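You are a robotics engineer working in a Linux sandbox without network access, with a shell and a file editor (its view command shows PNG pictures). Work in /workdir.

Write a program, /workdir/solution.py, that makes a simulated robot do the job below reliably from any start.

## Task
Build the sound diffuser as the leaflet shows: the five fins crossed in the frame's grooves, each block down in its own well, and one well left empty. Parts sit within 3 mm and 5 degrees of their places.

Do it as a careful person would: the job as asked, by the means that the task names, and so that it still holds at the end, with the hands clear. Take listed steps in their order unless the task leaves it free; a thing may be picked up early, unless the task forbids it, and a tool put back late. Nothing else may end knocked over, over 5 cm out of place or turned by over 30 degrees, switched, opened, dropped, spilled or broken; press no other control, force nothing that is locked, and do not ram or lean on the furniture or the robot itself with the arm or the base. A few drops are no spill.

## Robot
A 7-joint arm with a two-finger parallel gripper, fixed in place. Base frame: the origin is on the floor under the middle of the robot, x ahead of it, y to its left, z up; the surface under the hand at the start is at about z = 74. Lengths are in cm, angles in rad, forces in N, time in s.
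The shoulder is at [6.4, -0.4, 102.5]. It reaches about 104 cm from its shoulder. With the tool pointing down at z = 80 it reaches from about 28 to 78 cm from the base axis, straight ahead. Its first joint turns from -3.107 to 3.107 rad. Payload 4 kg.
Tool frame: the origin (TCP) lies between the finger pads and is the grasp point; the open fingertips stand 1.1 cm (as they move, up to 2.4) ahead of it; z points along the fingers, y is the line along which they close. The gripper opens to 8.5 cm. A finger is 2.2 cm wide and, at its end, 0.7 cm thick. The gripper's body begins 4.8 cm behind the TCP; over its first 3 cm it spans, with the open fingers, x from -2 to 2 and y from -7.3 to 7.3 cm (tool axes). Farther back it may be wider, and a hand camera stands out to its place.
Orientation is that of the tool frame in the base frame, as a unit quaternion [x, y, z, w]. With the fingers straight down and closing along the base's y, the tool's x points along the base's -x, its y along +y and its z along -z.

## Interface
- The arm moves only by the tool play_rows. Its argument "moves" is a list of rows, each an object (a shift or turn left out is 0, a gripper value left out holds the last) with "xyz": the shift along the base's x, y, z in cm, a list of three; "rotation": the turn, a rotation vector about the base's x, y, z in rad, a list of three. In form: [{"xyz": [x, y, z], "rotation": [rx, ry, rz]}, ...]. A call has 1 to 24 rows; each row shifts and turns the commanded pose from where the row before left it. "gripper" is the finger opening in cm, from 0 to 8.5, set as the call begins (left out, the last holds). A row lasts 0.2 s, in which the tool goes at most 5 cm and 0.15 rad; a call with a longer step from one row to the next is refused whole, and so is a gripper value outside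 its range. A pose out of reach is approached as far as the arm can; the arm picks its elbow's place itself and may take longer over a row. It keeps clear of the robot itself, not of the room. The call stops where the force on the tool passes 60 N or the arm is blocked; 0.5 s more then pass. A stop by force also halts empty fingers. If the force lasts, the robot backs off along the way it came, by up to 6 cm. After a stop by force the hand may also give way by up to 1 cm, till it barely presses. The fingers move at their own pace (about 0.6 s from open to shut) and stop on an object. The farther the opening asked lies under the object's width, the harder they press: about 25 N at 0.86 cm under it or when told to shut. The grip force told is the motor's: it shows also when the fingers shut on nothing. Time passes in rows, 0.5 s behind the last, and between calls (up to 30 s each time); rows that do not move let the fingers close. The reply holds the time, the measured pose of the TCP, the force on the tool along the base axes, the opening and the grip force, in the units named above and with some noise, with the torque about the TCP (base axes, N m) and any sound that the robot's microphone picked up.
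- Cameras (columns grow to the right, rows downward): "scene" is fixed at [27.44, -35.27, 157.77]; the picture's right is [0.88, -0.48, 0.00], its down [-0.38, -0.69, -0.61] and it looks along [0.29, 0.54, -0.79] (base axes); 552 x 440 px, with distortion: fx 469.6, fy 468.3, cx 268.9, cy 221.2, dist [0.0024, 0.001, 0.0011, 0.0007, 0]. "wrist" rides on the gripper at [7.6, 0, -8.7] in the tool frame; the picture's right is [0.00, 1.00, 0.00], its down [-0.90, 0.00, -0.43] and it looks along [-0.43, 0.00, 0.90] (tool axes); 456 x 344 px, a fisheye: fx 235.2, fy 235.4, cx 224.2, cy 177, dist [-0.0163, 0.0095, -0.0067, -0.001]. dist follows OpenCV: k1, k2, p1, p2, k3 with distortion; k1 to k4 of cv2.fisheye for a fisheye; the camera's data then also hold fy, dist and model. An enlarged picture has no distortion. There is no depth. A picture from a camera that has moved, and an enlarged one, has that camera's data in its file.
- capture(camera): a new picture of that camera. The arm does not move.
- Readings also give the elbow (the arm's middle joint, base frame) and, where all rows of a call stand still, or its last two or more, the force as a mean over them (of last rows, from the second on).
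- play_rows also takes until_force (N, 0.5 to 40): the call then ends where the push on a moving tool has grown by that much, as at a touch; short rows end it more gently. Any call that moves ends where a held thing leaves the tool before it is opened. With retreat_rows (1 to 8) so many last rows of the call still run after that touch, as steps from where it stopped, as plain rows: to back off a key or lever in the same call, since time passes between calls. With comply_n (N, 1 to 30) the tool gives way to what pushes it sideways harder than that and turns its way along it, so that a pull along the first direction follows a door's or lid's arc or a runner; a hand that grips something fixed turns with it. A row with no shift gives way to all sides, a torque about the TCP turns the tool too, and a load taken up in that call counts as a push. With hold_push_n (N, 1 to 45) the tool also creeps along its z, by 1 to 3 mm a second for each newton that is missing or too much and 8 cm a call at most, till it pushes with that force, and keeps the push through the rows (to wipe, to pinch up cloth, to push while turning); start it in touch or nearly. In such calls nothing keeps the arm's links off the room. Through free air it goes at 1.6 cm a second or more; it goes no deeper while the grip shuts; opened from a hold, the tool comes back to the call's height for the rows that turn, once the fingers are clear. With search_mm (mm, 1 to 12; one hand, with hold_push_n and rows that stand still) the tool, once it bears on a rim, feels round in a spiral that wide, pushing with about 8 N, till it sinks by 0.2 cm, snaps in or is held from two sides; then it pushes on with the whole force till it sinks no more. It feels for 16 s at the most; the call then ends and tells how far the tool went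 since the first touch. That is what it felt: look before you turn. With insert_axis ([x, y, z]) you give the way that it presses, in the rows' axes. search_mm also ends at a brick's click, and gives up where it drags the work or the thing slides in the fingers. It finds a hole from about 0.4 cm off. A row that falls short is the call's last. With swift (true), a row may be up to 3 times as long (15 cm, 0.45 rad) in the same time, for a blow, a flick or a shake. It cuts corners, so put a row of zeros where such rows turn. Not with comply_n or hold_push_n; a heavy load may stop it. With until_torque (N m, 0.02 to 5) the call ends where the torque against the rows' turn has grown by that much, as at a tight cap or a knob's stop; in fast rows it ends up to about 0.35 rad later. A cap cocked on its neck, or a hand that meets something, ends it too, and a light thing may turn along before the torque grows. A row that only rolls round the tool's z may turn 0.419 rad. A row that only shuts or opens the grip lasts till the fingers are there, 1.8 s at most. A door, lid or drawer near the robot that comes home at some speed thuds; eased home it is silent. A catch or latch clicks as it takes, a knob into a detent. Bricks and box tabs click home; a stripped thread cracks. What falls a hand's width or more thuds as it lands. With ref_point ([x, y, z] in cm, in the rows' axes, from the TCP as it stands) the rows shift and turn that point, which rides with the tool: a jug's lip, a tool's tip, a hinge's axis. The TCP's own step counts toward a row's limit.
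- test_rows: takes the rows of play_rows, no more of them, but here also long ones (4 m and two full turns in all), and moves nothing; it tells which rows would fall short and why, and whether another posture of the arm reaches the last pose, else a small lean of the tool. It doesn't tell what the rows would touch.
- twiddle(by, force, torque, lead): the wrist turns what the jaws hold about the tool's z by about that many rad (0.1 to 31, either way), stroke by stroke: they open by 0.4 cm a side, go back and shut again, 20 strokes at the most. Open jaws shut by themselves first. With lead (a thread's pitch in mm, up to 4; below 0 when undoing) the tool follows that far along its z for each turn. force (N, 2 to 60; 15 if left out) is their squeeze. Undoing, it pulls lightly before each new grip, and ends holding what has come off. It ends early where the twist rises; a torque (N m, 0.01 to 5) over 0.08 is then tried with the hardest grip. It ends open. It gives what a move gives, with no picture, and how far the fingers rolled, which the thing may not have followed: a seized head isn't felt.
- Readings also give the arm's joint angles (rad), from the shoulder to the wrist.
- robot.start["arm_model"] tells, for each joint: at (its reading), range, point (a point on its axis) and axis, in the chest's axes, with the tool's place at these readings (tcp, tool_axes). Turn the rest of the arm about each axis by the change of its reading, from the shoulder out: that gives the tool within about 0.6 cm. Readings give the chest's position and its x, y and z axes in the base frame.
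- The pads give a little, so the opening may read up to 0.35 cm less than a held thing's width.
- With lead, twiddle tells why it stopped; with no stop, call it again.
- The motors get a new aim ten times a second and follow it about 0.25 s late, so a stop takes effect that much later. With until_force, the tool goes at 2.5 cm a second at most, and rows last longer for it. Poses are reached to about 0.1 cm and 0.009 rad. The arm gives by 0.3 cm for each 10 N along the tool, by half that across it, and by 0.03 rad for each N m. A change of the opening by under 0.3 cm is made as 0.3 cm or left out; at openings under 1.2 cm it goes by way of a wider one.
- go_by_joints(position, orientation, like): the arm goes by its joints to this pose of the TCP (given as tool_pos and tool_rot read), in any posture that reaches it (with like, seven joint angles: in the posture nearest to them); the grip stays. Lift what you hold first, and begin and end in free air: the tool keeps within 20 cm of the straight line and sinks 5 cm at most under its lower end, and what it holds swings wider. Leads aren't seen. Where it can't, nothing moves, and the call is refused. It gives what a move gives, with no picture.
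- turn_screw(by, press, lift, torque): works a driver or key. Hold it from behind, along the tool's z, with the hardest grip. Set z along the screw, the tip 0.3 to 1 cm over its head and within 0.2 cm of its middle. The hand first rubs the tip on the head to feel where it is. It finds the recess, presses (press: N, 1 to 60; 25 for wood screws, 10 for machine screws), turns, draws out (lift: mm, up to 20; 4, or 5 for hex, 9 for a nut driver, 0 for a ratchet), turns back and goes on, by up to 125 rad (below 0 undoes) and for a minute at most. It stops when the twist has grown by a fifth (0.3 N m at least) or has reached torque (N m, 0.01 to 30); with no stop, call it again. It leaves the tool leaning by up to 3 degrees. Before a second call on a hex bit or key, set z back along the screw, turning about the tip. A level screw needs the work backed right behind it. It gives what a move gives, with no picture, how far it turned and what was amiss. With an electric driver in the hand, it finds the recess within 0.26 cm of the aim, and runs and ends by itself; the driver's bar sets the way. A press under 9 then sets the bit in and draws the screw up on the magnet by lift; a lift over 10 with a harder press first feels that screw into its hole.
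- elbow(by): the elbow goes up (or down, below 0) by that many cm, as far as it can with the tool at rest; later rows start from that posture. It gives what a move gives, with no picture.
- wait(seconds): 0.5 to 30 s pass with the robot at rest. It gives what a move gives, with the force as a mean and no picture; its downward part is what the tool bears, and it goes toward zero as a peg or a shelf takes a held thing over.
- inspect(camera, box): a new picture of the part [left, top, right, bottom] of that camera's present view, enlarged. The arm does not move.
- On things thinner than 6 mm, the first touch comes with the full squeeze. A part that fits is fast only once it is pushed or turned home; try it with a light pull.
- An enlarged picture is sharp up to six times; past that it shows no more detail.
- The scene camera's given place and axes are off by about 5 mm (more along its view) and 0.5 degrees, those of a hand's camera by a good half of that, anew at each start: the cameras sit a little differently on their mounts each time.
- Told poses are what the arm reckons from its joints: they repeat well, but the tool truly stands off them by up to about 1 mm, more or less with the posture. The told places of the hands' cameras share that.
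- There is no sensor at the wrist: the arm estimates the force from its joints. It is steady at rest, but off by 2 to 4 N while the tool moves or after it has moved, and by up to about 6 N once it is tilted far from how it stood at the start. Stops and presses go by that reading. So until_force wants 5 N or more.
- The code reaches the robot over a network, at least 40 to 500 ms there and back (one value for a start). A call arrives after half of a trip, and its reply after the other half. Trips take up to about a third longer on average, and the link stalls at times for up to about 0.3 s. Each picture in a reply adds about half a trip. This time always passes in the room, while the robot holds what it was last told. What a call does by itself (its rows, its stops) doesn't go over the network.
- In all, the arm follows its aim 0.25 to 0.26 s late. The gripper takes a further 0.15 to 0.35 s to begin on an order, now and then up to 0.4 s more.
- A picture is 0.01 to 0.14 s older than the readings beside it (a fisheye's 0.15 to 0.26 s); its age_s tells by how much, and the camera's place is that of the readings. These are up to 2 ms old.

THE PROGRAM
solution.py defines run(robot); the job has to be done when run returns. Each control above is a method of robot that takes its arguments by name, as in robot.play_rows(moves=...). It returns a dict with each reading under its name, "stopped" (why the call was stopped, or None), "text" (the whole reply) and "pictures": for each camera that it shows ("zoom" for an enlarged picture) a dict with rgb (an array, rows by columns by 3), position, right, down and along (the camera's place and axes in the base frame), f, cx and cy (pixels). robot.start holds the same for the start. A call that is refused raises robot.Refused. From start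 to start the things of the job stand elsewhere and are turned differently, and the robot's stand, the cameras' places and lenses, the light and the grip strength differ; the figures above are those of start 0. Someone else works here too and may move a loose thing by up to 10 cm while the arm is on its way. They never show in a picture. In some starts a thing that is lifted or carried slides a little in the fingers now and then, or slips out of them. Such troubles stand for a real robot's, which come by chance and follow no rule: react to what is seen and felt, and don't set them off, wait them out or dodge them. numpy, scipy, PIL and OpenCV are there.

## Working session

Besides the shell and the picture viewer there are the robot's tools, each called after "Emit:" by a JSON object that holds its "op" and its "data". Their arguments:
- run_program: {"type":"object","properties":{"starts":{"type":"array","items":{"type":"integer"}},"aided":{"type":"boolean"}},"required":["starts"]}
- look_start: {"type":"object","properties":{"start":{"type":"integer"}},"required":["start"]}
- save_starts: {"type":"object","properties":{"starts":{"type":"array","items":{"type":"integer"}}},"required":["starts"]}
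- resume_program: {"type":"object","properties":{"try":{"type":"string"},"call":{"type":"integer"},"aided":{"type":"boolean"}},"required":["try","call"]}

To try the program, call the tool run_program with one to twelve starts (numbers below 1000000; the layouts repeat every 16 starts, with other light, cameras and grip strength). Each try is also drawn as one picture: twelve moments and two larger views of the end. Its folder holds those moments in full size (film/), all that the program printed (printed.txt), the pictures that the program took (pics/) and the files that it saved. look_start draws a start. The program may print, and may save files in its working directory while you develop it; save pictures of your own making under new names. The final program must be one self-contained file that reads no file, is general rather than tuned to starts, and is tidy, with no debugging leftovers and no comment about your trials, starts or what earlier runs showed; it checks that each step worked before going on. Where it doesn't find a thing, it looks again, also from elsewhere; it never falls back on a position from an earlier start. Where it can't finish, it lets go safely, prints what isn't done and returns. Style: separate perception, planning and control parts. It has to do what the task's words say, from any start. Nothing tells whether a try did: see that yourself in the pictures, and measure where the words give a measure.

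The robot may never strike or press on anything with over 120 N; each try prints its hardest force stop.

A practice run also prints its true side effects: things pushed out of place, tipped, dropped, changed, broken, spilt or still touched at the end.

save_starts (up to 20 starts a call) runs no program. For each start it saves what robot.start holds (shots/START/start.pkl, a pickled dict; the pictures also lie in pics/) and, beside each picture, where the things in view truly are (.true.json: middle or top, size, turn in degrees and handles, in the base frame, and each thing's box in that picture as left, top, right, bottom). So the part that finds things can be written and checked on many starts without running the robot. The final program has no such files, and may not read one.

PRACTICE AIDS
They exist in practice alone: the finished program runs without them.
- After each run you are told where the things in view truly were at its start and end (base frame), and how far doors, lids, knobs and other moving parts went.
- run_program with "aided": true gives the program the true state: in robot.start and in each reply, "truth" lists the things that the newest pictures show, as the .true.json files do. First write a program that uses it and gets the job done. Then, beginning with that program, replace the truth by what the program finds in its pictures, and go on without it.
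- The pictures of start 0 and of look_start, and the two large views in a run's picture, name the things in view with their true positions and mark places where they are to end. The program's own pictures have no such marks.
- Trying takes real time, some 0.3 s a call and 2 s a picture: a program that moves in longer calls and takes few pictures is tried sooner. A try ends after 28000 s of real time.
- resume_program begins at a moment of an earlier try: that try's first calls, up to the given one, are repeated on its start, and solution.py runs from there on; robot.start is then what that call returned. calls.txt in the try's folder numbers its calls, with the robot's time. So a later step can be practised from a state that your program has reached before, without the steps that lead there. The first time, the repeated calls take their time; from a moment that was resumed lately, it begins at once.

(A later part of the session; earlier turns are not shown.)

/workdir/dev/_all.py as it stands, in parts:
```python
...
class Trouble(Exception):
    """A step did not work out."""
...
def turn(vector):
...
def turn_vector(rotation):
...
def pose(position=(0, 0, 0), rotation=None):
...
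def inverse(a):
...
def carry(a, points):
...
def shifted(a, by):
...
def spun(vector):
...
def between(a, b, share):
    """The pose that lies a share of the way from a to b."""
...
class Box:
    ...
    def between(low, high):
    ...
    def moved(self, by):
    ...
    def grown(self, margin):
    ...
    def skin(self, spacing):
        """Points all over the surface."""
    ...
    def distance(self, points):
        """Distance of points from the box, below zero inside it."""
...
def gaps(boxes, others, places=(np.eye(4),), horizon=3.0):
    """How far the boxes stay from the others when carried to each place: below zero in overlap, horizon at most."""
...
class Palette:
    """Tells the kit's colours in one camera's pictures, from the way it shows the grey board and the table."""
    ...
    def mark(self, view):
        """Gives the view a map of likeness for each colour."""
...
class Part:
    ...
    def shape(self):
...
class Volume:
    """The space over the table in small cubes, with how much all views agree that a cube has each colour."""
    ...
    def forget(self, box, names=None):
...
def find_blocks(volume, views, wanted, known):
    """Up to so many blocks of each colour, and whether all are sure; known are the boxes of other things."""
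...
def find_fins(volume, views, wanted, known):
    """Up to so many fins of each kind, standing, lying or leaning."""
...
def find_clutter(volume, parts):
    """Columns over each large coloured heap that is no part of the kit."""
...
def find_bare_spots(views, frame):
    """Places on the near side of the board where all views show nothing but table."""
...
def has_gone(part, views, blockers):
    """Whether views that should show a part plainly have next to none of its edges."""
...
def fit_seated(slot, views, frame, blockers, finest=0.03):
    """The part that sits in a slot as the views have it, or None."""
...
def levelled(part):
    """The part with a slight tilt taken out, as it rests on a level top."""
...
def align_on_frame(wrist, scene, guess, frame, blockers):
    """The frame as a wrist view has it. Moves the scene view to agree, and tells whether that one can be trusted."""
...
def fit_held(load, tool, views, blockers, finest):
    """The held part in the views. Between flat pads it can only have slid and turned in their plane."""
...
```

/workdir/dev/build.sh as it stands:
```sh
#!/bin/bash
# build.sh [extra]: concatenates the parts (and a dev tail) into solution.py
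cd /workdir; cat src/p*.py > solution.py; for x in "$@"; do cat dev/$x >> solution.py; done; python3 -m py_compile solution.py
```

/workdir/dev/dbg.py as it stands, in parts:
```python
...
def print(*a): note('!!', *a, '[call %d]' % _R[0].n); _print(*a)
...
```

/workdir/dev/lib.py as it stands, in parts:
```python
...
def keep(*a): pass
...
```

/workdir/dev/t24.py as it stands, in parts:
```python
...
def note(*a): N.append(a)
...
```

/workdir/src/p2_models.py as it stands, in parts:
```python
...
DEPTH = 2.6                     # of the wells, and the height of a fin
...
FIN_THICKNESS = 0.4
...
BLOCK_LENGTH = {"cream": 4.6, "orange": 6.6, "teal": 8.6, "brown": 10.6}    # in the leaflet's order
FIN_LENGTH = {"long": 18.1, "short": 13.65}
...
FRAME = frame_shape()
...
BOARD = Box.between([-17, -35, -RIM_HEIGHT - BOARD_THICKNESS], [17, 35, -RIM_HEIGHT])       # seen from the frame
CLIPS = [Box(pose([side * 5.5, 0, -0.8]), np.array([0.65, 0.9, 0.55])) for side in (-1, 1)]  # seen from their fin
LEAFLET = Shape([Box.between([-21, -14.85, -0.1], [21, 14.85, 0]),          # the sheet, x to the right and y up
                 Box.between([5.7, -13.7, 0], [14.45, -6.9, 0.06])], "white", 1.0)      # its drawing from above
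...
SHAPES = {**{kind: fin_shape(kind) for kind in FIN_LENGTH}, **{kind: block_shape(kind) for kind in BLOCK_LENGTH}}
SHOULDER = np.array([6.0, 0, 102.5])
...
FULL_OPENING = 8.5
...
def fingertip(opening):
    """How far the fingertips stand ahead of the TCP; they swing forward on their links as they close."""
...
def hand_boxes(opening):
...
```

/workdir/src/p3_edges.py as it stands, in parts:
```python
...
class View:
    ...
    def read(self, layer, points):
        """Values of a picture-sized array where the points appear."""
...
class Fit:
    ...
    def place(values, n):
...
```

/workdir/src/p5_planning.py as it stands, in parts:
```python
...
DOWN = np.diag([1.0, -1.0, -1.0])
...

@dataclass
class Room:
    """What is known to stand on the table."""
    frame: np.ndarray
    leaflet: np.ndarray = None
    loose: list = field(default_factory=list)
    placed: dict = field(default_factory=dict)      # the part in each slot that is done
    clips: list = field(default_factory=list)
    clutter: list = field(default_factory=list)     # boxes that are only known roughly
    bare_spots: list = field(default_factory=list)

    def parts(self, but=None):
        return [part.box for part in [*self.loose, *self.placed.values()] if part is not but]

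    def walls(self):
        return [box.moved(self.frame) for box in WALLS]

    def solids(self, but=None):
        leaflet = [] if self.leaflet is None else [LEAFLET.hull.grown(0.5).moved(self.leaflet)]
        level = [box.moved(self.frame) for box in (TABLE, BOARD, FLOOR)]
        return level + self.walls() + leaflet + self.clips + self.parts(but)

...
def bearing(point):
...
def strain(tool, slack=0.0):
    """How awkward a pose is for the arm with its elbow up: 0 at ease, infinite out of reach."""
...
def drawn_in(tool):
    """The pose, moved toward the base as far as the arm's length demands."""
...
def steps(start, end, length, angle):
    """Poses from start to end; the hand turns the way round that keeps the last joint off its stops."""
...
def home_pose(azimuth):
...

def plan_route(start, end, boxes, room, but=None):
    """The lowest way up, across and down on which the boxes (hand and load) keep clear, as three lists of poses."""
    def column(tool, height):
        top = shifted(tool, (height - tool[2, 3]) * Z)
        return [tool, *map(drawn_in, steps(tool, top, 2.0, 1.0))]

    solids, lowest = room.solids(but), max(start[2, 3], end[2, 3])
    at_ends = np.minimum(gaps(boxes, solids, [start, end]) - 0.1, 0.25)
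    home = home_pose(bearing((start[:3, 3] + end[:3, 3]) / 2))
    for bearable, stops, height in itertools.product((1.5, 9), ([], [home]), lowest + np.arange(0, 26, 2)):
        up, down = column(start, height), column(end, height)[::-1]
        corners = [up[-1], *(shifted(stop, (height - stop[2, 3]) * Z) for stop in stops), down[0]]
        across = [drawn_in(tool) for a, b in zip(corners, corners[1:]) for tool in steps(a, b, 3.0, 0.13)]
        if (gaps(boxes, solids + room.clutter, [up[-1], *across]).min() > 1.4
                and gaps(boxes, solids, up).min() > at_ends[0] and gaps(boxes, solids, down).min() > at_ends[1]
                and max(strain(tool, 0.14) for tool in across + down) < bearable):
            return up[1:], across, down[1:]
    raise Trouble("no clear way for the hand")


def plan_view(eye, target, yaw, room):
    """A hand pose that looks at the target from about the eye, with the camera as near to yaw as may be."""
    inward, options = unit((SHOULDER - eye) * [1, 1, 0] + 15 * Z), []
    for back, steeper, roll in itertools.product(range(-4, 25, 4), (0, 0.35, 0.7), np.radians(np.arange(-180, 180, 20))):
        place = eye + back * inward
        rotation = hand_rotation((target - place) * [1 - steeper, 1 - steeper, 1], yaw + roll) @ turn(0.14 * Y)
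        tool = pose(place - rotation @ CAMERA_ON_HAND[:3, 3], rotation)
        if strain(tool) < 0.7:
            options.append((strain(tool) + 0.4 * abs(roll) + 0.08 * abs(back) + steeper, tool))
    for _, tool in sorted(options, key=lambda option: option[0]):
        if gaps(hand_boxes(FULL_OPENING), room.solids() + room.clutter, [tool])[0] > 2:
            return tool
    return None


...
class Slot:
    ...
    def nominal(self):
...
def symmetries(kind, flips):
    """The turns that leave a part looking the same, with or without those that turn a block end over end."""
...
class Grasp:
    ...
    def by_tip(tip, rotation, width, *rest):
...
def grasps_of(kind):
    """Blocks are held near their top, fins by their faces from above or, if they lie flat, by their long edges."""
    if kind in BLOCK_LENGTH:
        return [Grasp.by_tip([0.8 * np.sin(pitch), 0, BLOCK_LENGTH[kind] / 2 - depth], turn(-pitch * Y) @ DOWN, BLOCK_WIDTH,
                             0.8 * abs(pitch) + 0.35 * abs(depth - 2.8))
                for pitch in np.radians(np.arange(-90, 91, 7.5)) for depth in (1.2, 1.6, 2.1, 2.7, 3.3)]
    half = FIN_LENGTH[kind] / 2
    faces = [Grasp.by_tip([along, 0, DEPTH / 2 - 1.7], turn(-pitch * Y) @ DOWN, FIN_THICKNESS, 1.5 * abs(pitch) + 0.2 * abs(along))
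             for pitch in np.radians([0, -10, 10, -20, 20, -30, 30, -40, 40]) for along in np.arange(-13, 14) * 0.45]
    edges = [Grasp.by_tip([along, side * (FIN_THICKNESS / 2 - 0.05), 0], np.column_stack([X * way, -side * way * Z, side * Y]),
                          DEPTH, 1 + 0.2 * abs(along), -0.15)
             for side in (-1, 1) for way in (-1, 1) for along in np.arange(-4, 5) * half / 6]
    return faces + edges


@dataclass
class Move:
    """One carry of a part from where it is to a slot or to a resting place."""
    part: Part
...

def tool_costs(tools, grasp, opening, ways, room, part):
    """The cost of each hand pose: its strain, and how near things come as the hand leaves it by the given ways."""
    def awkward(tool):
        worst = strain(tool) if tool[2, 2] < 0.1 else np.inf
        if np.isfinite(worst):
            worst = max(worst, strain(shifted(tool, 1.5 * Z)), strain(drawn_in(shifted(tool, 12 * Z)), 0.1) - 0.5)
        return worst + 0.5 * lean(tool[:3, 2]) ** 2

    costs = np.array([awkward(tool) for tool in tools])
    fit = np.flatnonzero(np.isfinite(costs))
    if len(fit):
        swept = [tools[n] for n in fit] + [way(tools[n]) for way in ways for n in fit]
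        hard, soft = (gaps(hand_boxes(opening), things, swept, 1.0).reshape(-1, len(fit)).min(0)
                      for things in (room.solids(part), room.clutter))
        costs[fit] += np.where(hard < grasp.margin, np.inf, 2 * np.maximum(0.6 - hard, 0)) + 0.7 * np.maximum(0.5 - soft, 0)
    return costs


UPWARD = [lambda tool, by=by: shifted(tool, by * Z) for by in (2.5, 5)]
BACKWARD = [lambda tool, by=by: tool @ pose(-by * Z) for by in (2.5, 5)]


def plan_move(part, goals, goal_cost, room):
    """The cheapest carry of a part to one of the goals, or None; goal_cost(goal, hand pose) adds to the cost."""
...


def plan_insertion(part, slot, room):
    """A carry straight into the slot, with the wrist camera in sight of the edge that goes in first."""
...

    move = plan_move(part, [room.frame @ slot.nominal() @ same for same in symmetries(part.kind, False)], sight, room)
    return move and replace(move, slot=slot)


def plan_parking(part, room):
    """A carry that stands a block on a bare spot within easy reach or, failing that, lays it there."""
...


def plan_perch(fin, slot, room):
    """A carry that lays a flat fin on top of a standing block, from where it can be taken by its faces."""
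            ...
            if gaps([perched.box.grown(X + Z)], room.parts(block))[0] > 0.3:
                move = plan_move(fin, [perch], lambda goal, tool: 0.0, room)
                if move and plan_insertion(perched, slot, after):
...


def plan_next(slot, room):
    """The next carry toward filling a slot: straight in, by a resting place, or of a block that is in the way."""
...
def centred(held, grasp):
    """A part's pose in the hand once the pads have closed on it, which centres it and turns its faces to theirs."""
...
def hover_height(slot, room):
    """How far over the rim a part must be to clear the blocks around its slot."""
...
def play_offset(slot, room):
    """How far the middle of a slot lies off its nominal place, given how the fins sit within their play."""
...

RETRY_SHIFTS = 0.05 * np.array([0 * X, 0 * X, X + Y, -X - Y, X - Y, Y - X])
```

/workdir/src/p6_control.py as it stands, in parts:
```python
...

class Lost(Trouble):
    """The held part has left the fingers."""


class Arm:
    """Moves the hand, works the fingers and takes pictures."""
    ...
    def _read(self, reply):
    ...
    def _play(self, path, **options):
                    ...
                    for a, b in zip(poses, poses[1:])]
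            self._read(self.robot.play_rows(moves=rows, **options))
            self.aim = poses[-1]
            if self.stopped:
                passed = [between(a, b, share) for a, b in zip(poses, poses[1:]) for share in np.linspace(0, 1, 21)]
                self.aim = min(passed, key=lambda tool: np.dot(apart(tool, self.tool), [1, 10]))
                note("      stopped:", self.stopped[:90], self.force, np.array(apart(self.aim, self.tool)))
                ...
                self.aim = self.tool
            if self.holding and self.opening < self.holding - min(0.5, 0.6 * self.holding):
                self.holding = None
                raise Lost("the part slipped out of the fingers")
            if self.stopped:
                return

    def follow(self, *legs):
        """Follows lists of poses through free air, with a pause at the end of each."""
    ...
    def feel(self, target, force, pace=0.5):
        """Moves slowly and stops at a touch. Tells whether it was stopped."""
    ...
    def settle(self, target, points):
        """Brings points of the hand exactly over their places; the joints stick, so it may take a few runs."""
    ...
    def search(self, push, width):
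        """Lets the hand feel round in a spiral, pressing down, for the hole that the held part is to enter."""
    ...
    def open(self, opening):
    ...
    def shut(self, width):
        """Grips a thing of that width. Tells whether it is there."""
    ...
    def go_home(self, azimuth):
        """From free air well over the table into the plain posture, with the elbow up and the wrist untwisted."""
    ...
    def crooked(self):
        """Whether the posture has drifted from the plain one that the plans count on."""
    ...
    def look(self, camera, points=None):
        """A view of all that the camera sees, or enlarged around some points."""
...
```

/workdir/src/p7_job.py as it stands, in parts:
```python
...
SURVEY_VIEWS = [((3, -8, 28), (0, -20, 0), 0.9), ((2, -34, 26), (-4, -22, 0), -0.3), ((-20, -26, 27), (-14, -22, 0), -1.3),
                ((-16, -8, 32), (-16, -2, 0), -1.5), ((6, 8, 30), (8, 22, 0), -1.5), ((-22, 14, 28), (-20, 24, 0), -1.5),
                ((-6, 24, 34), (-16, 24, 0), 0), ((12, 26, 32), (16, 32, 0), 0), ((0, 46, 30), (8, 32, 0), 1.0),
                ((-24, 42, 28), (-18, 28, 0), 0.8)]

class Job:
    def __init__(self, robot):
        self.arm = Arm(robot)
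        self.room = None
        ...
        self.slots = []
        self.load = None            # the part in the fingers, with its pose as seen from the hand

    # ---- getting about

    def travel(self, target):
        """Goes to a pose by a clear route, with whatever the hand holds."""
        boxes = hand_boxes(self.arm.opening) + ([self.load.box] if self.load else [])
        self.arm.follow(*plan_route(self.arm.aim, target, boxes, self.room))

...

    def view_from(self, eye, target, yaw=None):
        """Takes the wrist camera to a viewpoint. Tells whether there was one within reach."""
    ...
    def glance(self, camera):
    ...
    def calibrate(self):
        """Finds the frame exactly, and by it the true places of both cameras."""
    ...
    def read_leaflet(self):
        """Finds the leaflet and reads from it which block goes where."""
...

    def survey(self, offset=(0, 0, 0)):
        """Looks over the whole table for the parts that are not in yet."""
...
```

```bash
cd /workdir; python3 - <<'E'
def sub(f,a,b,c=1):
    s=open(f).read(); assert a in s,(f,a); open(f,'w').write(s.replace(a,b,c))
def cut(f,a,b,new):
    s=open(f).read(); i=s.index(a); j=s.index(b,i) if b else len(s); open(f,'w').write(s[:i]+new+s[j:])
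f='src/p5_planning.py'
sub(f,'''    def parts(self, but=None):''','''    def home(self):
        return home_pose(bearing(self.frame[:3, 3]))

    def parts(self, but=None):''')
cut(f,'def plan_route(','def plan_view(','''def low_route(start, end, boxes, solids, clutter, bearable):
    """The lowest way up, across and down on which the boxes keep clear, as three lists of poses; or None."""
    def column(tool, height):
        top = shifted(tool, max(0, height - tool[2, 3]) * Z)
        return [tool, *map(drawn_in, steps(tool, top, 2.0, 1.0))]

    at_ends = np.minimum(gaps(boxes, solids, [start, end]) - 0.1, 0.25)
    inside = home_pose(bearing((start[:3, 3] + end[:3, 3]) / 2))
    for stops, height in itertools.product(([], [inside]), min(start[2, 3], end[2, 3]) + np.arange(0, 32, 2)):
        up, down = column(start, height), column(end, height)[::-1]
        corners = [up[-1], *(shifted(stop, (height - stop[2, 3]) * Z) for stop in stops), down[0]]
        across = [drawn_in(tool) for a, b in zip(corners, corners[1:]) for tool in steps(a, b, 2.5, 0.13)]
        if (gaps(boxes, solids + clutter, [up[-1], *across], 1.5).min() > 1.4
                and gaps(boxes, solids, up).min() > at_ends[0] and gaps(boxes, solids, down).min() > at_ends[1]
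                and all(strain(tool, 0.14) < bearable for tool in across + down)):
            return [up[1:], across, down[1:]]
    return None


def plan_route(start, end, boxes, room, but=None):
    """The legs of a clear route for the boxes of the hand and its load, if need be by way of home; or None."""
    solids = room.solids(but)
    for bearable, corners in itertools.product((1.5, 9), ([start, end], [start, room.home(), end])):
        routes = [low_route(a, b, boxes, solids, room.clutter, bearable) for a, b in zip(corners, corners[1:])]
        if all(routes):
            return sum(routes, [])
    return None


''')
cut(f,'    half = FIN_LENGTH[kind] / 2\n    faces','@dataclass\nclass Move','''    half = FIN_LENGTH[kind] / 2
    faces = [Grasp.by_tip([along, 0, DEPTH / 2 - 1.7], turn(-pitch * Y) @ DOWN, FIN_THICKNESS,
                          1.5 * abs(pitch) + 0.2 * abs(along))
             for pitch in np.radians([0, -10, 10, -20, 20, -30, 30, -40, 40]) for along in np.arange(-13, 14) * 0.45]
    from_below = [replace(grasp, tool=spun(np.pi * X) @ grasp.tool, cost=grasp.cost + 2) for grasp in faces[:81]]
    edges = [Grasp.by_tip([along, side * (FIN_THICKNESS / 2 - 0.05), 0],
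                          np.column_stack([X * way, -side * way * Z, side * Y]), DEPTH, 1 + 0.2 * abs(along), -0.15)
             for side in (-1, 1) for way in (-1, 1) for along in np.arange(-4, 5) * half / 6]
    return faces + from_below + edges


''')
cut(f,'@dataclass\nclass Move','def tool_costs(','''@dataclass
class Move:
    """One carry of a part from where it is to a slot or to a resting place."""
    part: Part
    grasp: Grasp
    origin: np.ndarray          # the part's present pose, in the one of its like turns that the grasp refers to
    goal: np.ndarray
    opening: float              # of the fingers as they come down
    cost: float
    slot: Slot = None

    def stand_off(self):
        return drawn_in(self.origin @ self.grasp.tool @ pose(-5 * Z))


def backed_off(tool, by):
    """Where the hand goes after letting go: up, or back if one finger is under the part."""
    return tool @ pose(-by * Z) if abs(tool[2, 1]) > 0.5 else shifted(tool, by * Z)


''')
sub(f,'''UPWARD = [lambda tool, by=by: shifted(tool, by * Z) for by in (2.5, 5)]
BACKWARD = [lambda tool, by=by: tool @ pose(-by * Z) for by in (2.5, 5)]
''','''PICKING = [lambda tool: tool @ pose(-2.5 * Z), lambda tool: tool @ pose(-5 * Z), lambda tool: shifted(tool, 2.5 * Z)]
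LEAVING = [lambda tool: backed_off(tool, 2.5), lambda tool: backed_off(tool, 5)]


def has_routes(move, hover, room):
    """Whether the hand can get to the part, and with it to a height over the goal."""
    grasp = move.grasp
    loaded = hand_boxes(grasp.width) + [move.part.shape.hull.moved(inverse(grasp.tool))]
    lifted, over = (drawn_in(shifted(place @ grasp.tool, by * Z)) for place, by in ((move.origin, 2), (move.goal, hover)))
    return bool(plan_route(room.home(), move.stand_off(), hand_boxes(move.opening), room)
                and plan_route(lifted, over, loaded, room, move.part))
''')
cut(f,'def plan_move(','def plan_insertion(','''def plan_move(part, goals, hover, room, goal_cost=lambda goal, tool: 0.0):
    """The cheapest carry of a part to one of the goals, or None."""
    moves, origins = [], [part.pose @ same for same in symmetries(part.kind, True)]
    for grasp in sorted(grasps_of(part.kind), key=lambda grasp: grasp.cost):
        bound = sorted(move.cost for move in moves)[2] if len(moves) > 2 else np.inf
        if grasp.cost >= bound:
            break
        openings, tools = grasp.width + np.array([1.8, 1.0]), [origin @ grasp.tool for origin in origins]
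        picks = np.array([tool_costs(tools, grasp, opening, PICKING, room, part) for opening in openings]) + [[0], [0.4]]
        if grasp.cost + picks.min() >= bound:
            continue
        puts = np.array([goal_cost(goal, goal @ grasp.tool) for goal in goals], float)
        fit = np.flatnonzero(np.isfinite(puts))
        puts[fit] += tool_costs([goals[n] @ grasp.tool for n in fit], grasp, grasp.width + 0.8, LEAVING, room, part)
        if np.isfinite(puts.min()):
            wide, origin = np.unravel_index(picks.argmin(), picks.shape)
            moves.append(Move(part, grasp, origins[origin], goals[puts.argmin()], openings[wide],
                              grasp.cost + picks.min() + puts.min()))
    moves.sort(key=lambda move: move.cost)
    return next((move for move in moves[:5] if has_routes(move, hover, room)), None)


''')
sub(f,'''    move = plan_move(part, [room.frame @ slot.nominal() @ same for same in symmetries(part.kind, False)], sight, room)
''','''    goals = [room.frame @ slot.nominal() @ same for same in symmetries(part.kind, False)]
    move = plan_move(part, goals, DEPTH + hover_height(slot, room), room, sight)
''')
cut(f,'def plan_parking(','def plan_perch(','''def resting_poses(part, room):
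    """Lists of poses for a part on bare spots within easy reach: first standing, then lying."""
    half = part.shape.hull.half
    things = room.parts(part) + room.clutter + [BOARD.grown(-3.0 * (X + Y)).moved(room.frame)]
    spots = [spot for spot in room.bare_spots if 36 < np.hypot(*(spot - SHOULDER)[:2]) < 62
             and np.linalg.norm((spot - part.pose[:3, 3])[:2]) > 5
             and all(box.distance(spot) > max(7, half[0] + 3) for box in things)]
    spots.sort(key=lambda spot: np.linalg.norm(spot - (part.pose[:3, 3] + room.frame[:3, 3]) / 2))
    axis = X if part.kind in FIN_LENGTH else Y
    standing, lying = [pose(half[2] * Z)], [pose(half[1] * Z, turn(side * np.pi / 2 * axis)) for side in (-1, 1)]
    for rests, spot in itertools.product((standing, lying), spots[:16:4]):
        yield [pose(spot, turn(yaw * Z)) @ rest for yaw in np.radians(np.arange(0, 360, 30)) for rest in rests]


def plan_parking(part, room):
    """A carry that stands a part on a bare spot or, failing that, lays it there."""
    return next(filter(None, (plan_move(part, goals, 2, room) for goals in resting_poses(part, room))), None)


def plan_rest(part, tool, width, room):
    """A resting place for a part that is in the hand already."""
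    grasp = Grasp(inverse(part.pose) @ tool, width, 0.0, -0.15)
    for goals in resting_poses(part, room):
        costs = tool_costs([goal @ grasp.tool for goal in goals], grasp, width + 0.8, LEAVING, room, None)
        if np.isfinite(costs.min()):
            return goals[costs.argmin()]
    raise Trouble("found no resting place for the part")


''')
sub(f,"move = plan_move(fin, [perch], lambda goal, tool: 0.0, room)","move = plan_move(fin, [perch], 2, room)")
cut(f,'RETRY_SHIFTS',None,'''RETRY_SHIFTS = 0.05 * np.array([0 * X, 0 * X, X + Y, -X - Y, X - Y, Y - X, 3 * X, -3 * X])     # in the part's axes


''')

f='src/p6_control.py'
sub(f,'''            self._read(self.robot.play_rows(moves=rows, **options))
            self.aim = poses[-1]''','''            try:
                self._read(self.robot.play_rows(moves=rows, **options))
            except self.robot.Refused as refusal:
                raise Trouble(f"a move was refused: {refusal}")
            self.aim = poses[-1]''')
sub(f,'''            if self.holding and self.opening < self.holding - min(0.5, 0.6 * self.holding):
                self.holding = None
                raise Lost("the part slipped out of the fingers")
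''','''            if self.holding and self.opening < self.holding - min(0.5, 0.6 * self.holding):
                self.holding = None
                raise Trouble("the part slipped out of the fingers")
''')
sub(f,'''class Lost(Trouble):
    """The held part has left the fingers."""


''','')

f='src/p7_job.py'
sub(f,'''

class Job:''','''SURVEY_OFFSETS = [(0, 0, 0), (4, -6, -3)]


class Job:''')
sub(f,'''        self.load = None            # the part in the fingers, with its pose as seen from the hand
''','''        self.load = None            # the part in the fingers, with its pose as seen from the hand
        self.just_surveyed = False
''')
cut(f,'        self.arm.follow(*plan_route(','    def view_from(','''        route = plan_route(self.arm.aim, target, boxes, self.room)
        if not route:
            raise Trouble("found no clear way for the hand")
        self.arm.follow(*route)

    def straighten(self):
        """Takes the empty hand home and the arm into its plain posture."""
        arm, home = self.arm, self.room.home()
        try:
            self.travel(home)
        except Trouble:
            arm.feel(drawn_in(shifted(arm.aim, max(0, home[2, 3] - arm.aim[2, 3]) * Z)), 25)
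        arm.go_home(bearing(home[:3, 3]))

''')
cut(f,'    def survey(',None,'''    def survey(self):
        """Looks over the whole table for the parts that are not in yet; again from elsewhere if any is in doubt."""
        room, arm, views = self.room, self.arm, []
        arm.open(FULL_OPENING)
        for offset in SURVEY_OFFSETS:
            room.clutter = [Box.between([-45, -60, -5], [35, 60, 8.5]).moved(room.frame)]
            views += [arm.look("wrist") for eye, target, yaw in SURVEY_VIEWS
                      if self.view_from(carry(room.frame, np.add(eye, offset)), carry(room.frame, target),
                                        bearing(carry(room.frame, eye)) + yaw)]
            self.palettes["wrist"] = Palette(views, room.frame)
            if self.take_stock([self.palettes["wrist"].mark(view) for view in views] + [self.glance("scene")]):
                break
        self.just_surveyed = True

    def take_stock(self, views):
        """Notes where the parts are, by views from all round. Tells whether each was found beyond doubt."""
        room = self.room
        known = room.walls() + [part.box for part in room.placed.values()]
        for slot in self.open_slots()[:1]:
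            part = fit_seated(slot, views, room.frame, known, 0.06)
            if part:
                room.placed[slot] = part
                known.append(part.box)
        known.append(LEAFLET.hull.moved(room.leaflet))
        wanted, volume = Counter(slot.kind for slot in self.open_slots()), Volume(views, room.frame, known)
        blocks, sure = find_blocks(volume, views, wanted, known)
        for block in blocks:
            volume.forget(block.box.grown(1.0), ["dark"])
        known += [block.box for block in blocks]
        fins = find_fins(volume, views, {kind: wanted[kind] for kind in FIN_LENGTH}, known + room.clips)
        room.loose = [levelled(part) for part in blocks + fins]
        room.clutter, room.bare_spots = find_clutter(volume, blocks), find_bare_spots(views, room.frame)
        keep("survey", views, room)
        return sure and len(room.loose) == wanted.total()

    def open_slots(self):
        return [slot for slot in self.slots if slot not in self.room.placed]

    def check_parts(self):
        """Raises Trouble if a loose part that should be in plain view has gone."""
        room, views = self.room, [self.glance("wrist"), self.glance("scene")]
        for part in room.loose:
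            if has_gone(part, views, room.walls() + room.parts(part)):
                raise Trouble(f"a {part.kind} part is not where it was")

    # ---- handling parts

    def pick(self, move):
        """Takes hold of a part and lifts it."""
        arm, room, grasp = self.arm, self.room, move.grasp
        target = move.origin @ grasp.tool
        arm.open(move.opening)
        self.travel(move.stand_off())
        if not self.just_surveyed:
            self.check_parts()
        self.just_surveyed = False
        if grasp.margin < 0:        # a flat fin: the fingertips find what it lies on, and close just over that
            arm.feel(target @ pose(0.4 * Z), 6, 0.3)
            arm.feel(arm.aim @ pose((fingertip(move.opening) - fingertip(grasp.width) - 0.1) * Z), 20)
        elif arm.feel(target, 10):
            raise Trouble("the fingers met something on the way down")
        if not arm.shut(grasp.width):
            raise Trouble("the fingers did not close on the part")
        self.load = Part(move.part.kind, centred(inverse(arm.tool) @ move.origin, grasp))
        room.loose.remove(move.part)
        self.lift()

    def lift(self):
        """Raises the held part off what it stands on, and out of the frame."""
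        arm = self.arm
        box = self.load.box.moved(arm.tool)
        inside = gaps([box], [FRAME.hull.moved(self.room.frame)])[0] < 0
        height = max(2, self.room.frame[2, 3] + 0.5 - box.corners()[:, 2].min()) if inside else 2
        if arm.feel(drawn_in(shifted(arm.aim, height * Z)), 15):
            raise Trouble("the part does not come up")

    def let_go(self):
        """Opens the fingers and draws them away. Gives the part as it was left."""
        arm, left = self.arm, Part(self.load.kind, self.arm.tool @ self.load.pose, 0.5)
        arm.open(arm.holding + 0.8)
        self.load = None
        arm.feel(drawn_in(backed_off(arm.aim, 4)), 15)
        return left

    def gauge(self, frame=None):
        """Measures the held part anew. Given about where the frame is, gives it as the wrist camera has it from here."""
        arm, room, load = self.arm, self.room, self.load
        box, others = load.box.moved(arm.tool), room.parts()
        points = box.grown(0.6).skin(2.0)
        views = [arm.look("wrist", points)]
        if frame is not None:
            points = np.concatenate([points, carry(frame, FRAME.hull.skin(4.0))])
            views += [arm.look("wrist", points), arm.look("scene", points)]
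            frame, trusted = align_on_frame(views[1], views[2], frame, room.frame, others + [box])
            views = views[:2 + trusted]
        else:
            views.append(arm.look("scene", points))
        fit = fit_held(load, arm.tool, views, others + room.walls(), 0.06 if frame is None else 0.03)
        keep("gauge", views, (load, arm.tool, frame, fit.pose, others))
        change = inverse(load.pose) @ inverse(arm.tool) @ fit.pose
        note("    held", change[:3, 3], turn_vector(change[:3, :3]) * 1000, round(fit.score, 2), fit.count, len(views))
        if fit.score < 0.3:
            raise Trouble("the part is not to be seen in the fingers")
        load.pose = inverse(arm.tool) @ fit.pose
        return frame

    def set_down(self, goal):
        """Stands or lays the held part on a resting place."""
        arm = self.arm
        self.travel(drawn_in(shifted(goal, 2 * Z) @ inverse(self.load.pose)))
        self.gauge()
        arm.follow([shifted(goal, 1.0 * Z) @ inverse(self.load.pose)])
        if not arm.feel(shifted(arm.aim, -2.2 * Z), 8, 0.3):
            raise Trouble("found nothing to set the part on")
        note("    set down", (arm.tool @ self.load.pose - goal)[:3, 3])
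        arm.feel(shifted(arm.aim, 0.1 * Z), 20)
        self.room.loose.append(levelled(self.let_go()))

    def insert(self, move):
        """Puts the held part into its slot, measuring it against the frame before each stage of the way."""
        arm, room, load, slot = self.arm, self.room, self.load, move.slot
        seat = shifted(inverse(room.frame) @ move.goal, play_offset(slot, room))
        foot = load.shape.hull.corners()[::2]

        def tool_at(depth, shift=(0, 0, 0)):
            return frame @ shifted(seat, (DEPTH - depth) * Z) @ pose(shift) @ inverse(load.pose)

        def depths():
            return -carry(inverse(frame) @ arm.tool @ load.pose, foot)[:, 2]

        frame, clear = room.frame, hover_height(slot, room)
        self.travel(drawn_in(tool_at(-clear)))
        frame = self.gauge(frame)
        for attempt, shift in enumerate(RETRY_SHIFTS):
            arm.follow([drawn_in(tool_at(min(depths().max(), -0.6)))])
            if arm.feel(tool_at(-0.5), 8):
                note("    met something above the rim", depths())
                arm.feel(drawn_in(shifted(arm.aim, Z)), 25)
                frame = self.gauge(frame)
                continue
            if attempt or clear > 1.2 or slot.kind in FIN_LENGTH:
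                frame = self.gauge(frame)
            arm.settle(tool_at(-0.35, shift), carry(load.pose, foot))
            for depth in (0.6, 1.9) if slot.kind in FIN_LENGTH else ():
                stopped = arm.feel(tool_at(depth, shift), 8, 0.2)
                frame = self.gauge(frame)
                note("    stage", depth, depths())
                if stopped or depths().min() < depth - 0.25:
                    break
                arm.feel(tool_at(depth, shift), 8, 0.2)
            else:
                arm.feel(tool_at(DEPTH + 0.6, shift), 8, 0.25)
                note("    down", attempt, depths(), arm.force)
                if slot.kind in BLOCK_LENGTH and attempt and depths().max() < 0.5:
                    arm.search(10, 4)
                    note("    search", depths(), arm.force)
                if depths().max() > DEPTH - 0.3:
                    arm.feel(shifted(arm.aim, 0.15 * Z), 20)
                    self.let_go()
                    return
            arm.feel(shifted(arm.aim, (depths().max() + 0.8) * Z), 25)
            frame = self.gauge(frame)
        raise Trouble(f"the {slot} does not go in")

    def confirm(self, slot):
        """Looks whether a part sits in its slot, and notes how it sits."""
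        arm, room = self.arm, self.room
        box = SHAPES[slot.kind].hull.moved(room.frame @ slot.nominal())
        arm.follow([drawn_in(shifted(arm.aim, 3 * Z))])
        arm.open(FULL_OPENING)
        points = np.concatenate([box.corners(), carry(room.frame, FRAME.hull.skin(4.0))])
        views = [arm.look("wrist", points), arm.look("scene", points)]
        frame, trusted = align_on_frame(*views, room.frame, room.frame, room.parts() + [box])
        part = fit_seated(slot, views[:1 + trusted], frame, room.walls() + room.parts())
        keep("confirm", views, (slot, frame, part))
        if not part:
            raise Trouble(f"the {slot} does not sit right")
        room.placed[slot] = replace(part, pose=room.frame @ inverse(frame) @ part.pose)

    def put_away(self):
        """Puts the held part on a resting place; if there is no way there, lowers it till it bears and lets go."""
        arm = self.arm
        try:
            self.lift()
            self.set_down(plan_rest(replace(self.load, pose=arm.tool @ self.load.pose), arm.tool, arm.holding, self.room))
        except Trouble as trouble:
            note("  put_away", trouble)
            if arm.holding:
                arm.feel(shifted(arm.aim, -30 * Z), 8)
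                self.let_go()

    def withdraw(self):
        """Frees the hand and takes it home."""
        arm = self.arm
        if arm.holding:
            self.put_away()
        self.load = None
        arm.open(min(arm.opening + 0.8, FULL_OPENING))
        arm.feel(drawn_in(backed_off(arm.aim, 4)), 20)
        arm.feel(drawn_in(shifted(arm.aim, max(0, self.room.frame[2, 3] + 14 - arm.aim[2, 3]) * Z)), 20)
        self.straighten()

    # ---- the whole

    def advance(self, slot):
        """Makes one carry toward filling a slot."""
        if self.arm.crooked():
            note("  crooked", self.arm.joints)
            self.straighten()
        move = plan_next(slot, self.room)
        note(slot, move.part.kind, move.part.pose[:3, 3], "pitch", round(np.degrees(np.arcsin(move.grasp.tool[0, 2]))), "at", move.grasp.tool[:3, 3],
             "cost", round(move.cost, 1), "" if move.slot else "PARK", "" if move.slot else move.goal[:3, 3])
        self.pick(move)
        if move.slot:
            self.insert(move)
            self.confirm(slot)
        else:
            self.set_down(move.goal)

    def build(self):
        """Follows the leaflet step by step; after any mishap, frees the hand and looks at everything again."""
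        self.calibrate()
        self.read_leaflet()
        self.survey()
        self.room.clips = [clip.moved(fin.pose) for fin in self.room.loose for clip in CLIPS
                           if fin.kind in FIN_LENGTH and fin.pose[2, 2] > 0.99]
        tries, upset = Counter(), False
        while self.open_slots():
            slot = self.open_slots()[0]
            tries[slot] += 1
            if tries[slot] > 14:
                raise Trouble(f"gave up on the {slot}")
            try:
                if upset:
                    self.withdraw()
                    self.survey()
                    upset = False
                else:
                    self.advance(slot)
            except Trouble as trouble:
                print(f"{slot}: {trouble}")
                upset = True
        self.straighten()


def run(robot):
    job = Job(robot)
    try:
        job.build()
    except Trouble as trouble:
        print(f"Stopped: {trouble}. Not done: {', '.join(map(str, job.open_slots())) or 'everything'}.")
        if job.room:
            job.withdraw()
''')
E
sed -i 's/^            so=m.origin.*$//; /plan_route(/d; /tool=shifted(m.goal@g/d' dev/t13.py; python3 dev/t13.py
```

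```text
0 [60.7 14. ] 8 l0@0.0 l-10@0.0 s0@0.0 s0@0.0 s0@0.0 c0 c0 c-7 o0 o0 o0 t0 t-7 t15 b15 b-30
1 [60.7 14. ] 6 l0@0.0 l-10@0.0 s0@0.0 s0@0.0 s0@0.0 c0 c0 c0 o0 o0 o0 t0 t7 t15 b15 b-30(2.1)
2 [ 65.7 -16. ] 11 l0@0.0 l0@0.0 s10@-0.0 s-10@4.1(2.0) s30@-3.7(5.4) c0 c-7 c-15 o0 o0 o0 t0 t15 t0 b7 b15
   lying cream [41.2, 14.6, 75.9] 98.0 90
3 [60.7 -1. ] 14 l0@0.0 l0@0.0 s0@0.0 s0@0.0 s0@0.0 c0 c-15 c75P(2.3) c60P(2.1) c-7 o0 o0 o0 t0 t0 t0 b0 b7
4 [60.7 14. ] 7 l0@0.0 l-10@0.0 s0@0.0 s0@0.0 s0@0.0 c0 c0 c-7 o0 o0 o7 t0 t7 t15 b15 b-38
5 [60.7 14. ] 7 l0@0.0 l-10@0.0 s0@0.0 s0@0.0 s0@0.0 c0 c0 c0 o0 o0 o7 t0 t7 t15 b15 b-38
   lying cream [39.7, 40.4, 75.9] 84.0 90
6 [60.7 14. ] 10 l0@0.0 l-10@0.0 s0@0.0 s0@0.0 s0@0.0 c0 c7 c60P(2.5) c-7 o0 o0 o0 t0 t7 t15 b15 b-30
7 [65.7 -6. ] 9 l0@0.0 l0@0.0 s0@0.0 s-10@0.0 s-20@-0.4 c0 c-7 c-7 o0 o0 o0 t0 t0 t0 b7 b15
   lying brown [89.3, 34.7, 75.9] -179.0 90
8 [65.7 -1. ] 8 l0@0.0 l0@0.0 s0@0.0 s0@0.0 s-10@0.0 c0 c0 c-7 o0 o0 o0 t0 t0 t7 b7 b-38(3.5)
   lying brown [80.0, 13.1, 76.4] 147.0 95
9 [ 60.7 -26. ] 13 l0@0.0 l0@0.0 s10@-0.0 s-20@-0.4 s30@0.4(5.0) c-7 c-7 c-15 o0 o0 o0 t0 t15 t0 b0 b-38(3.0)
   lying brown [71.9, 53.8, 78.9] 83.0 47
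10 [60.7 14. ] 8 l0@0.0 l-10@0.0 s0@0.0 s0@0.0 s0@0.0 c0 c0 c-7 o0 o0 o0 t0 t7 t15 b15 b-75P(2.8) b0
   lying orange [53.0, 43.0, 75.9] -97.0 90
11 [60.7  4. ] 9 l0@0.0 l0@0.0 s0@0.0 s0@0.0 s0@0.0 c0 c-15 c-15 o0 o0 o-38(2.1) t0 t0 t7 b7 b15
12 [65.7 -6. ] 9 l0@0.0 l0@0.0 s0@0.0 s-10@0.0 s-20@-0.4 c0 c0 c-7 o0 o0 o0 t0 t0 t0 b7 b15
13 [60.7 14. ] 7 l0@0.0 l-10@0.0 s0@0.0 s0@0.0 s0@0.0 c0 c0 c0 o0 o0 o7 t15 t0 t7 b15 b-30
14 [60.7 14. ] 7 l0@0.0 l-10@0.0 s0@0.0 s0@0.0 s0@0.0 c0 c0 c0 o0 o0 o0 t0 t7 t15 b15 b22P b0
15 [ 60.7 -16. ] 9 l0@0.0 l0@0.0 s0@0.0 s-10@0.0 s-20@-0.4 c-7 c-15 c-15 o0 o0 o0 t0 t0 t0 b0 b0
```

```bash
cd /workdir; ls -l --time-style=full-iso runs/006*/printed.txt runs/005*/printed.txt runs/006*/solution.py | awk '{print $7,$9}'; dev/build.sh dbg.py
```

```text
23:36:17.819655296 runs/005_start10/printed.txt
23:37:04.836592002 runs/006_start1/printed.txt
23:37:04.514717391 runs/006_start1/solution.py
23:37:04.728511859 runs/006_start11/printed.txt
23:37:04.399565216 runs/006_start11/solution.py
23:37:05.041858186 runs/006_start13/printed.txt
23:37:04.728511859 runs/006_start13/solution.py
23:37:04.426239564 runs/006_start22/printed.txt
23:37:04.134599788 runs/006_start22/solution.py
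23:37:32.444203865 runs/006_start3/printed.txt
23:37:32.152445222 runs/006_start3/solution.py
23:37:32.816259150 runs/006_start4/printed.txt
23:37:32.516585913 runs/006_start4/solution.py
23:37:33.410257303 runs/006_start8/printed.txt
23:37:33.098215605 runs/006_start8/solution.py
23:37:47.138519189 runs/006_start9/printed.txt
23:37:46.766500994 runs/006_start9/solution.py
```

Emit:
{"op": "run_program", "data": {"starts": [18,19,24,26], "aided": true}}

```text
start 18: the program ran to its end; ended at 1441 s after 519 calls; force stops 0; side effects: none; picture: runs/012_start18/film.png
truly, at the start (base frame, cm): long fin middle [54.7, -40.0, 76.2], turned -90.0 degrees; long fin middle [59.7, -40.0, 76.2], turned -90.0 degrees; short fin middle [64.7, -40.0, 76.2], turned -90.0 degrees; short fin middle [69.7, -40.0, 76.2], turned -90.0 degrees; short fin middle [74.7, -40.0, 76.2], turned -90.0 degrees; cream block middle [42.8, 18.5, 76.3], turned 130.0 degrees; cream block middle [52.3, 13.3, 77.2], turned 49.0 degrees; cream block middle [39.3, -3.3, 76.3], turned -131.0 degrees; orange block middle [61.3, 15.0, 78.2], turned -90.0 degrees; orange block middle [56.8, 6.9, 78.2], turned 83.0 degrees; orange block middle [61.3, 0.0, 78.2], turned -90.0 degrees; teal block middle [68.3, 18.6, 79.2], turned -89.0 degrees; teal block middle [68.9, 10.3, 79.2], turned 170.0 degrees; teal block middle [68.8, -2.0, 79.2], turned -139.0 degrees; brown block middle [76.9, 18.8, 80.2], turned 67.0 degrees; brown block middle [76.5, 7.5, 80.2], turned -90.0 degrees
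truly, at the end (base frame, cm): long fin middle [63.5, -15.9, 77.0], turned 90.0 degrees; long fin middle [67.9, -16.0, 77.0], turned 90.0 degrees; short fin middle [65.6, -20.4, 77.0], turned 0.0 degrees; short fin middle [69.7, -40.0, 76.2], turned -90.0 degrees; short fin middle [74.7, -40.0, 76.2], turned -90.0 degrees; cream block middle [42.8, 18.5, 76.3], turned 130.0 degrees; cream block middle [52.3, 13.3, 77.2], turned 49.0 degrees; cream block middle [39.3, -3.3, 76.3], turned -131.0 degrees; orange block middle [61.3, 15.0, 78.2], turned -90.0 degrees; orange block middle [56.8, 6.9, 78.2], turned 83.0 degrees; orange block middle [61.3, 0.0, 78.2], turned -90.0 degrees; teal block middle [68.3, 18.6, 79.2], turned -89.0 degrees; teal block middle [68.9, 10.3, 79.2], turned 170.0 degrees; teal block middle [68.8, -2.0, 79.2], turned -139.0 degrees; brown block middle [76.9, 18.8, 80.2], turned 67.0 degrees; brown block middle [76.5, 7.5, 80.2], turned -90.0 degrees
short fin (1,): the fingers did not close on the part
short fin (1,): found no part for the short fin (1,)
short fin (1,): found no part for the short fin (1,)
short fin (1,): found no part for the short fin (1,)
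short fin (1,): found no part for the short fin (1,)
short fin (1,): found no part for the short fin (1,)
short fin (1,): found no part for the short fin (1,)
Stopped: gave up on the short fin (1,). Not done: short fin (1,), short fin (2,), cream block (0, 0), cream block (0, 3), cream block (2, 2), orange block (0, 1), orange block (1, 3), orange block (2, 0), teal block (0, 2), teal block (1, 0), teal block (2, 3), brown block (1, 2), brown block (2, 1).

start 19: the program ran to its end; ended at 1128 s after 696 calls; force stops 0; side effects: none; picture: runs/012_start19/film.png
truly, at the start (base frame, cm): long fin middle [49.7, -25.0, 76.2], turned -90.0 degrees; long fin middle [54.7, -25.0, 76.2], turned -90.0 degrees; short fin middle [59.7, -25.0, 76.2], turned -90.0 degrees; short fin middle [64.7, -25.0, 76.2], turned -90.0 degrees; short fin middle [69.7, -25.0, 76.2], turned -90.0 degrees; cream block middle [35.7, 38.1, 76.3], turned 166.0 degrees; cream block middle [35.6, 15.5, 76.3], turned -79.0 degrees; cream block middle [41.2, 14.6, 75.9], turned 98.0 degrees; orange block middle [51.9, 40.1, 77.3], turned -160.0 degrees; orange block middle [56.3, 22.5, 78.2], turned -90.0 degrees; orange block middle [58.8, 15.1, 78.2], turned 119.0 degrees; teal block middle [63.9, 30.0, 79.2], turned -90.0 degrees; teal block middle [63.9, 22.5, 79.2], turned -90.0 degrees; teal block middle [66.5, 15.2, 79.2], turned -7.0 degrees; brown block middle [69.7, 31.2, 80.2], turned 102.0 degrees; brown block middle [69.6, 22.7, 80.2], turned -171.0 degrees
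truly, at the end (base frame, cm): long fin middle [62.8, -1.0, 77.0], turned 90.0 degrees; long fin middle [58.4, -1.0, 77.0], turned 90.0 degrees; short fin middle [60.6, -5.4, 77.0], turned 0.0 degrees; short fin middle [60.6, -1.0, 77.0], turned -180.0 degrees; short fin middle [60.6, 3.4, 77.0], turned 0.0 degrees; cream block middle [56.2, -7.6, 78.0], turned 180.0 degrees; cream block middle [56.3, 5.5, 78.0], turned 180.0 degrees; cream block middle [65.1, 1.2, 78.0], turned -90.0 degrees; orange block middle [65.0, -7.6, 79.0], turned 90.0 degrees; orange block middle [56.2, -3.1, 79.0], turned 1.0 degrees; orange block middle [60.6, 5.7, 79.0], turned 90.0 degrees; teal block middle [65.0, 5.6, 80.0], turned -90.0 degrees; teal block middle [60.6, -7.6, 80.0], turned -91.0 degrees; teal block middle [56.2, 1.2, 80.0], turned 0.0 degrees; brown block middle [65.1, -3.2, 81.0], turned -180.0 degrees; brown block middle [60.6, 1.2, 81.0], turned -179.0 degrees
cream block (0, 0): a orange part is not where it was

start 24: the program ran to its end; ended at 878 s after 558 calls; force stops 0; side effects: none; picture: runs/012_start24/film.png
truly, at the start (base frame, cm): long fin middle [54.7, -25.0, 76.2], turned -90.0 degrees; long fin middle [59.7, -25.0, 76.2], turned -90.0 degrees; short fin middle [64.7, -25.0, 76.2], turned -90.0 degrees; short fin middle [69.7, -25.0, 76.2], turned -90.0 degrees; short fin middle [74.7, -25.0, 76.2], turned -90.0 degrees; cream block middle [49.9, 29.7, 77.2], turned 119.0 degrees; cream block middle [55.1, 21.4, 77.2], turned -9.0 degrees; cream block middle [46.9, 14.0, 76.8], turned 10.0 degrees; orange block middle [58.0, 32.2, 78.2], turned 91.0 degrees; orange block middle [61.3, 22.5, 78.2], turned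 -90.0 degrees; orange block middle [61.3, 15.0, 78.2], turned -90.0 degrees; teal block middle [68.9, 30.0, 79.2], turned -90.0 degrees; teal block middle [68.9, 22.5, 79.2], turned -90.0 degrees; teal block middle [68.9, 15.0, 79.2], turned -90.0 degrees; brown block middle [89.3, 34.7, 75.9], turned -179.0 degrees; brown block middle [74.1, 27.2, 80.2], turned 90.0 degrees
truly, at the end (base frame, cm): long fin middle [67.9, -0.9, 77.0], turned 90.0 degrees; long fin middle [63.4, -1.0, 77.0], turned 90.0 degrees; short fin middle [65.7, -0.9, 77.0], turned 0.0 degrees; short fin middle [65.7, -5.4, 77.0], turned -180.0 degrees; short fin middle [65.7, 3.5, 77.0], turned -180.0 degrees; cream block middle [61.3, -7.6, 78.0], turned 90.0 degrees; cream block middle [61.3, 5.7, 78.0], turned 0.0 degrees; cream block middle [70.1, 1.2, 78.0], turned 90.0 degrees; orange block middle [61.3, -3.1, 79.0], turned 90.0 degrees; orange block middle [65.8, 5.7, 79.0], turned -90.0 degrees; orange block middle [70.1, -7.5, 79.0], turned -90.0 degrees; teal block middle [61.3, 1.2, 80.0], turned 0.0 degrees; teal block middle [70.1, 5.7, 80.0], turned -90.0 degrees; teal block middle [65.7, -7.6, 80.0], turned -90.0 degrees; brown block middle [70.1, -3.2, 81.0], turned -90.0 degrees; brown block middle [65.6, 1.3, 81.0], turned 90.0 degrees

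start 26: the program ran to its end; ended at 1629 s after 683 calls; force stops 0; side effects: none; picture: runs/012_start26/film.png
truly, at the start (base frame, cm): long fin middle [49.7, -10.0, 76.2], turned -90.0 degrees; long fin middle [54.7, -10.0, 76.2], turned -90.0 degrees; short fin middle [59.7, -10.0, 76.2], turned -90.0 degrees; short fin middle [64.7, -10.0, 76.2], turned -90.0 degrees; short fin middle [69.7, -10.0, 76.2], turned -90.0 degrees; cream block middle [38.8, 49.3, 76.3], turned -155.0 degrees; cream block middle [42.6, 38.8, 77.0], turned 57.0 degrees; cream block middle [46.1, 21.1, 77.2], turned -120.0 degrees; orange block middle [56.3, 45.0, 78.2], turned -90.0 degrees; orange block middle [56.3, 37.5, 78.2], turned -90.0 degrees; orange block middle [56.3, 30.0, 78.2], turned -90.0 degrees; teal block middle [63.9, 45.0, 79.2], turned -90.0 degrees; teal block middle [65.5, 38.2, 79.2], turned -157.0 degrees; teal block middle [63.9, 30.0, 79.2], turned -90.0 degrees; brown block middle [71.9, 53.8, 78.9], turned 83.0 degrees; brown block middle [71.5, 37.5, 80.2], turned -90.0 degrees
truly, at the end (base frame, cm): long fin middle [63.0, 14.0, 77.0], turned 90.0 degrees; long fin middle [58.6, 14.1, 77.0], turned -90.0 degrees; short fin middle [59.7, -10.0, 76.2], turned -90.0 degrees; short fin middle [58.7, 9.7, 78.9], turned 179.0 degrees; short fin middle [69.7, -10.0, 76.2], turned -90.0 degrees; cream block middle [38.8, 49.3, 76.3], turned -155.0 degrees; cream block middle [42.5, 38.8, 76.9], turned 57.0 degrees; cream block middle [46.1, 21.1, 77.2], turned -120.0 degrees; orange block middle [56.3, 45.0, 78.2], turned -90.0 degrees; orange block middle [56.3, 37.5, 78.2], turned -90.0 degrees; orange block middle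 [56.3, 30.0, 78.2], turned -90.0 degrees; teal block middle [63.9, 45.0, 79.2], turned -90.0 degrees; teal block middle [65.5, 38.2, 79.2], turned -157.0 degrees; teal block middle [63.9, 30.0, 79.2], turned -90.0 degrees; brown block middle [71.9, 53.8, 78.9], turned 83.0 degrees; brown block middle [71.5, 37.5, 80.2], turned -90.0 degrees
short fin (0,): the arm fell short: None
short fin (0,): found no part for the short fin (0,)
short fin (0,): found no part for the short fin (0,)
short fin (0,): found no part for the short fin (0,)
short fin (0,): found no part for the short fin (0,)
short fin (0,): found no part for the short fin (0,)
short fin (0,): found no part for the short fin (0,)
Stopped: gave up on the short fin (0,). Not done: short fin (0,), short fin (1,), short fin (2,), cream block (0, 0), cream block (0, 3), cream block (2, 2), orange block (0, 1), orange block (1, 3), orange block (2, 0), teal block (0, 2), teal block (1, 0), teal block (2, 3), brown block (1, 2), brown block (2, 1).
```

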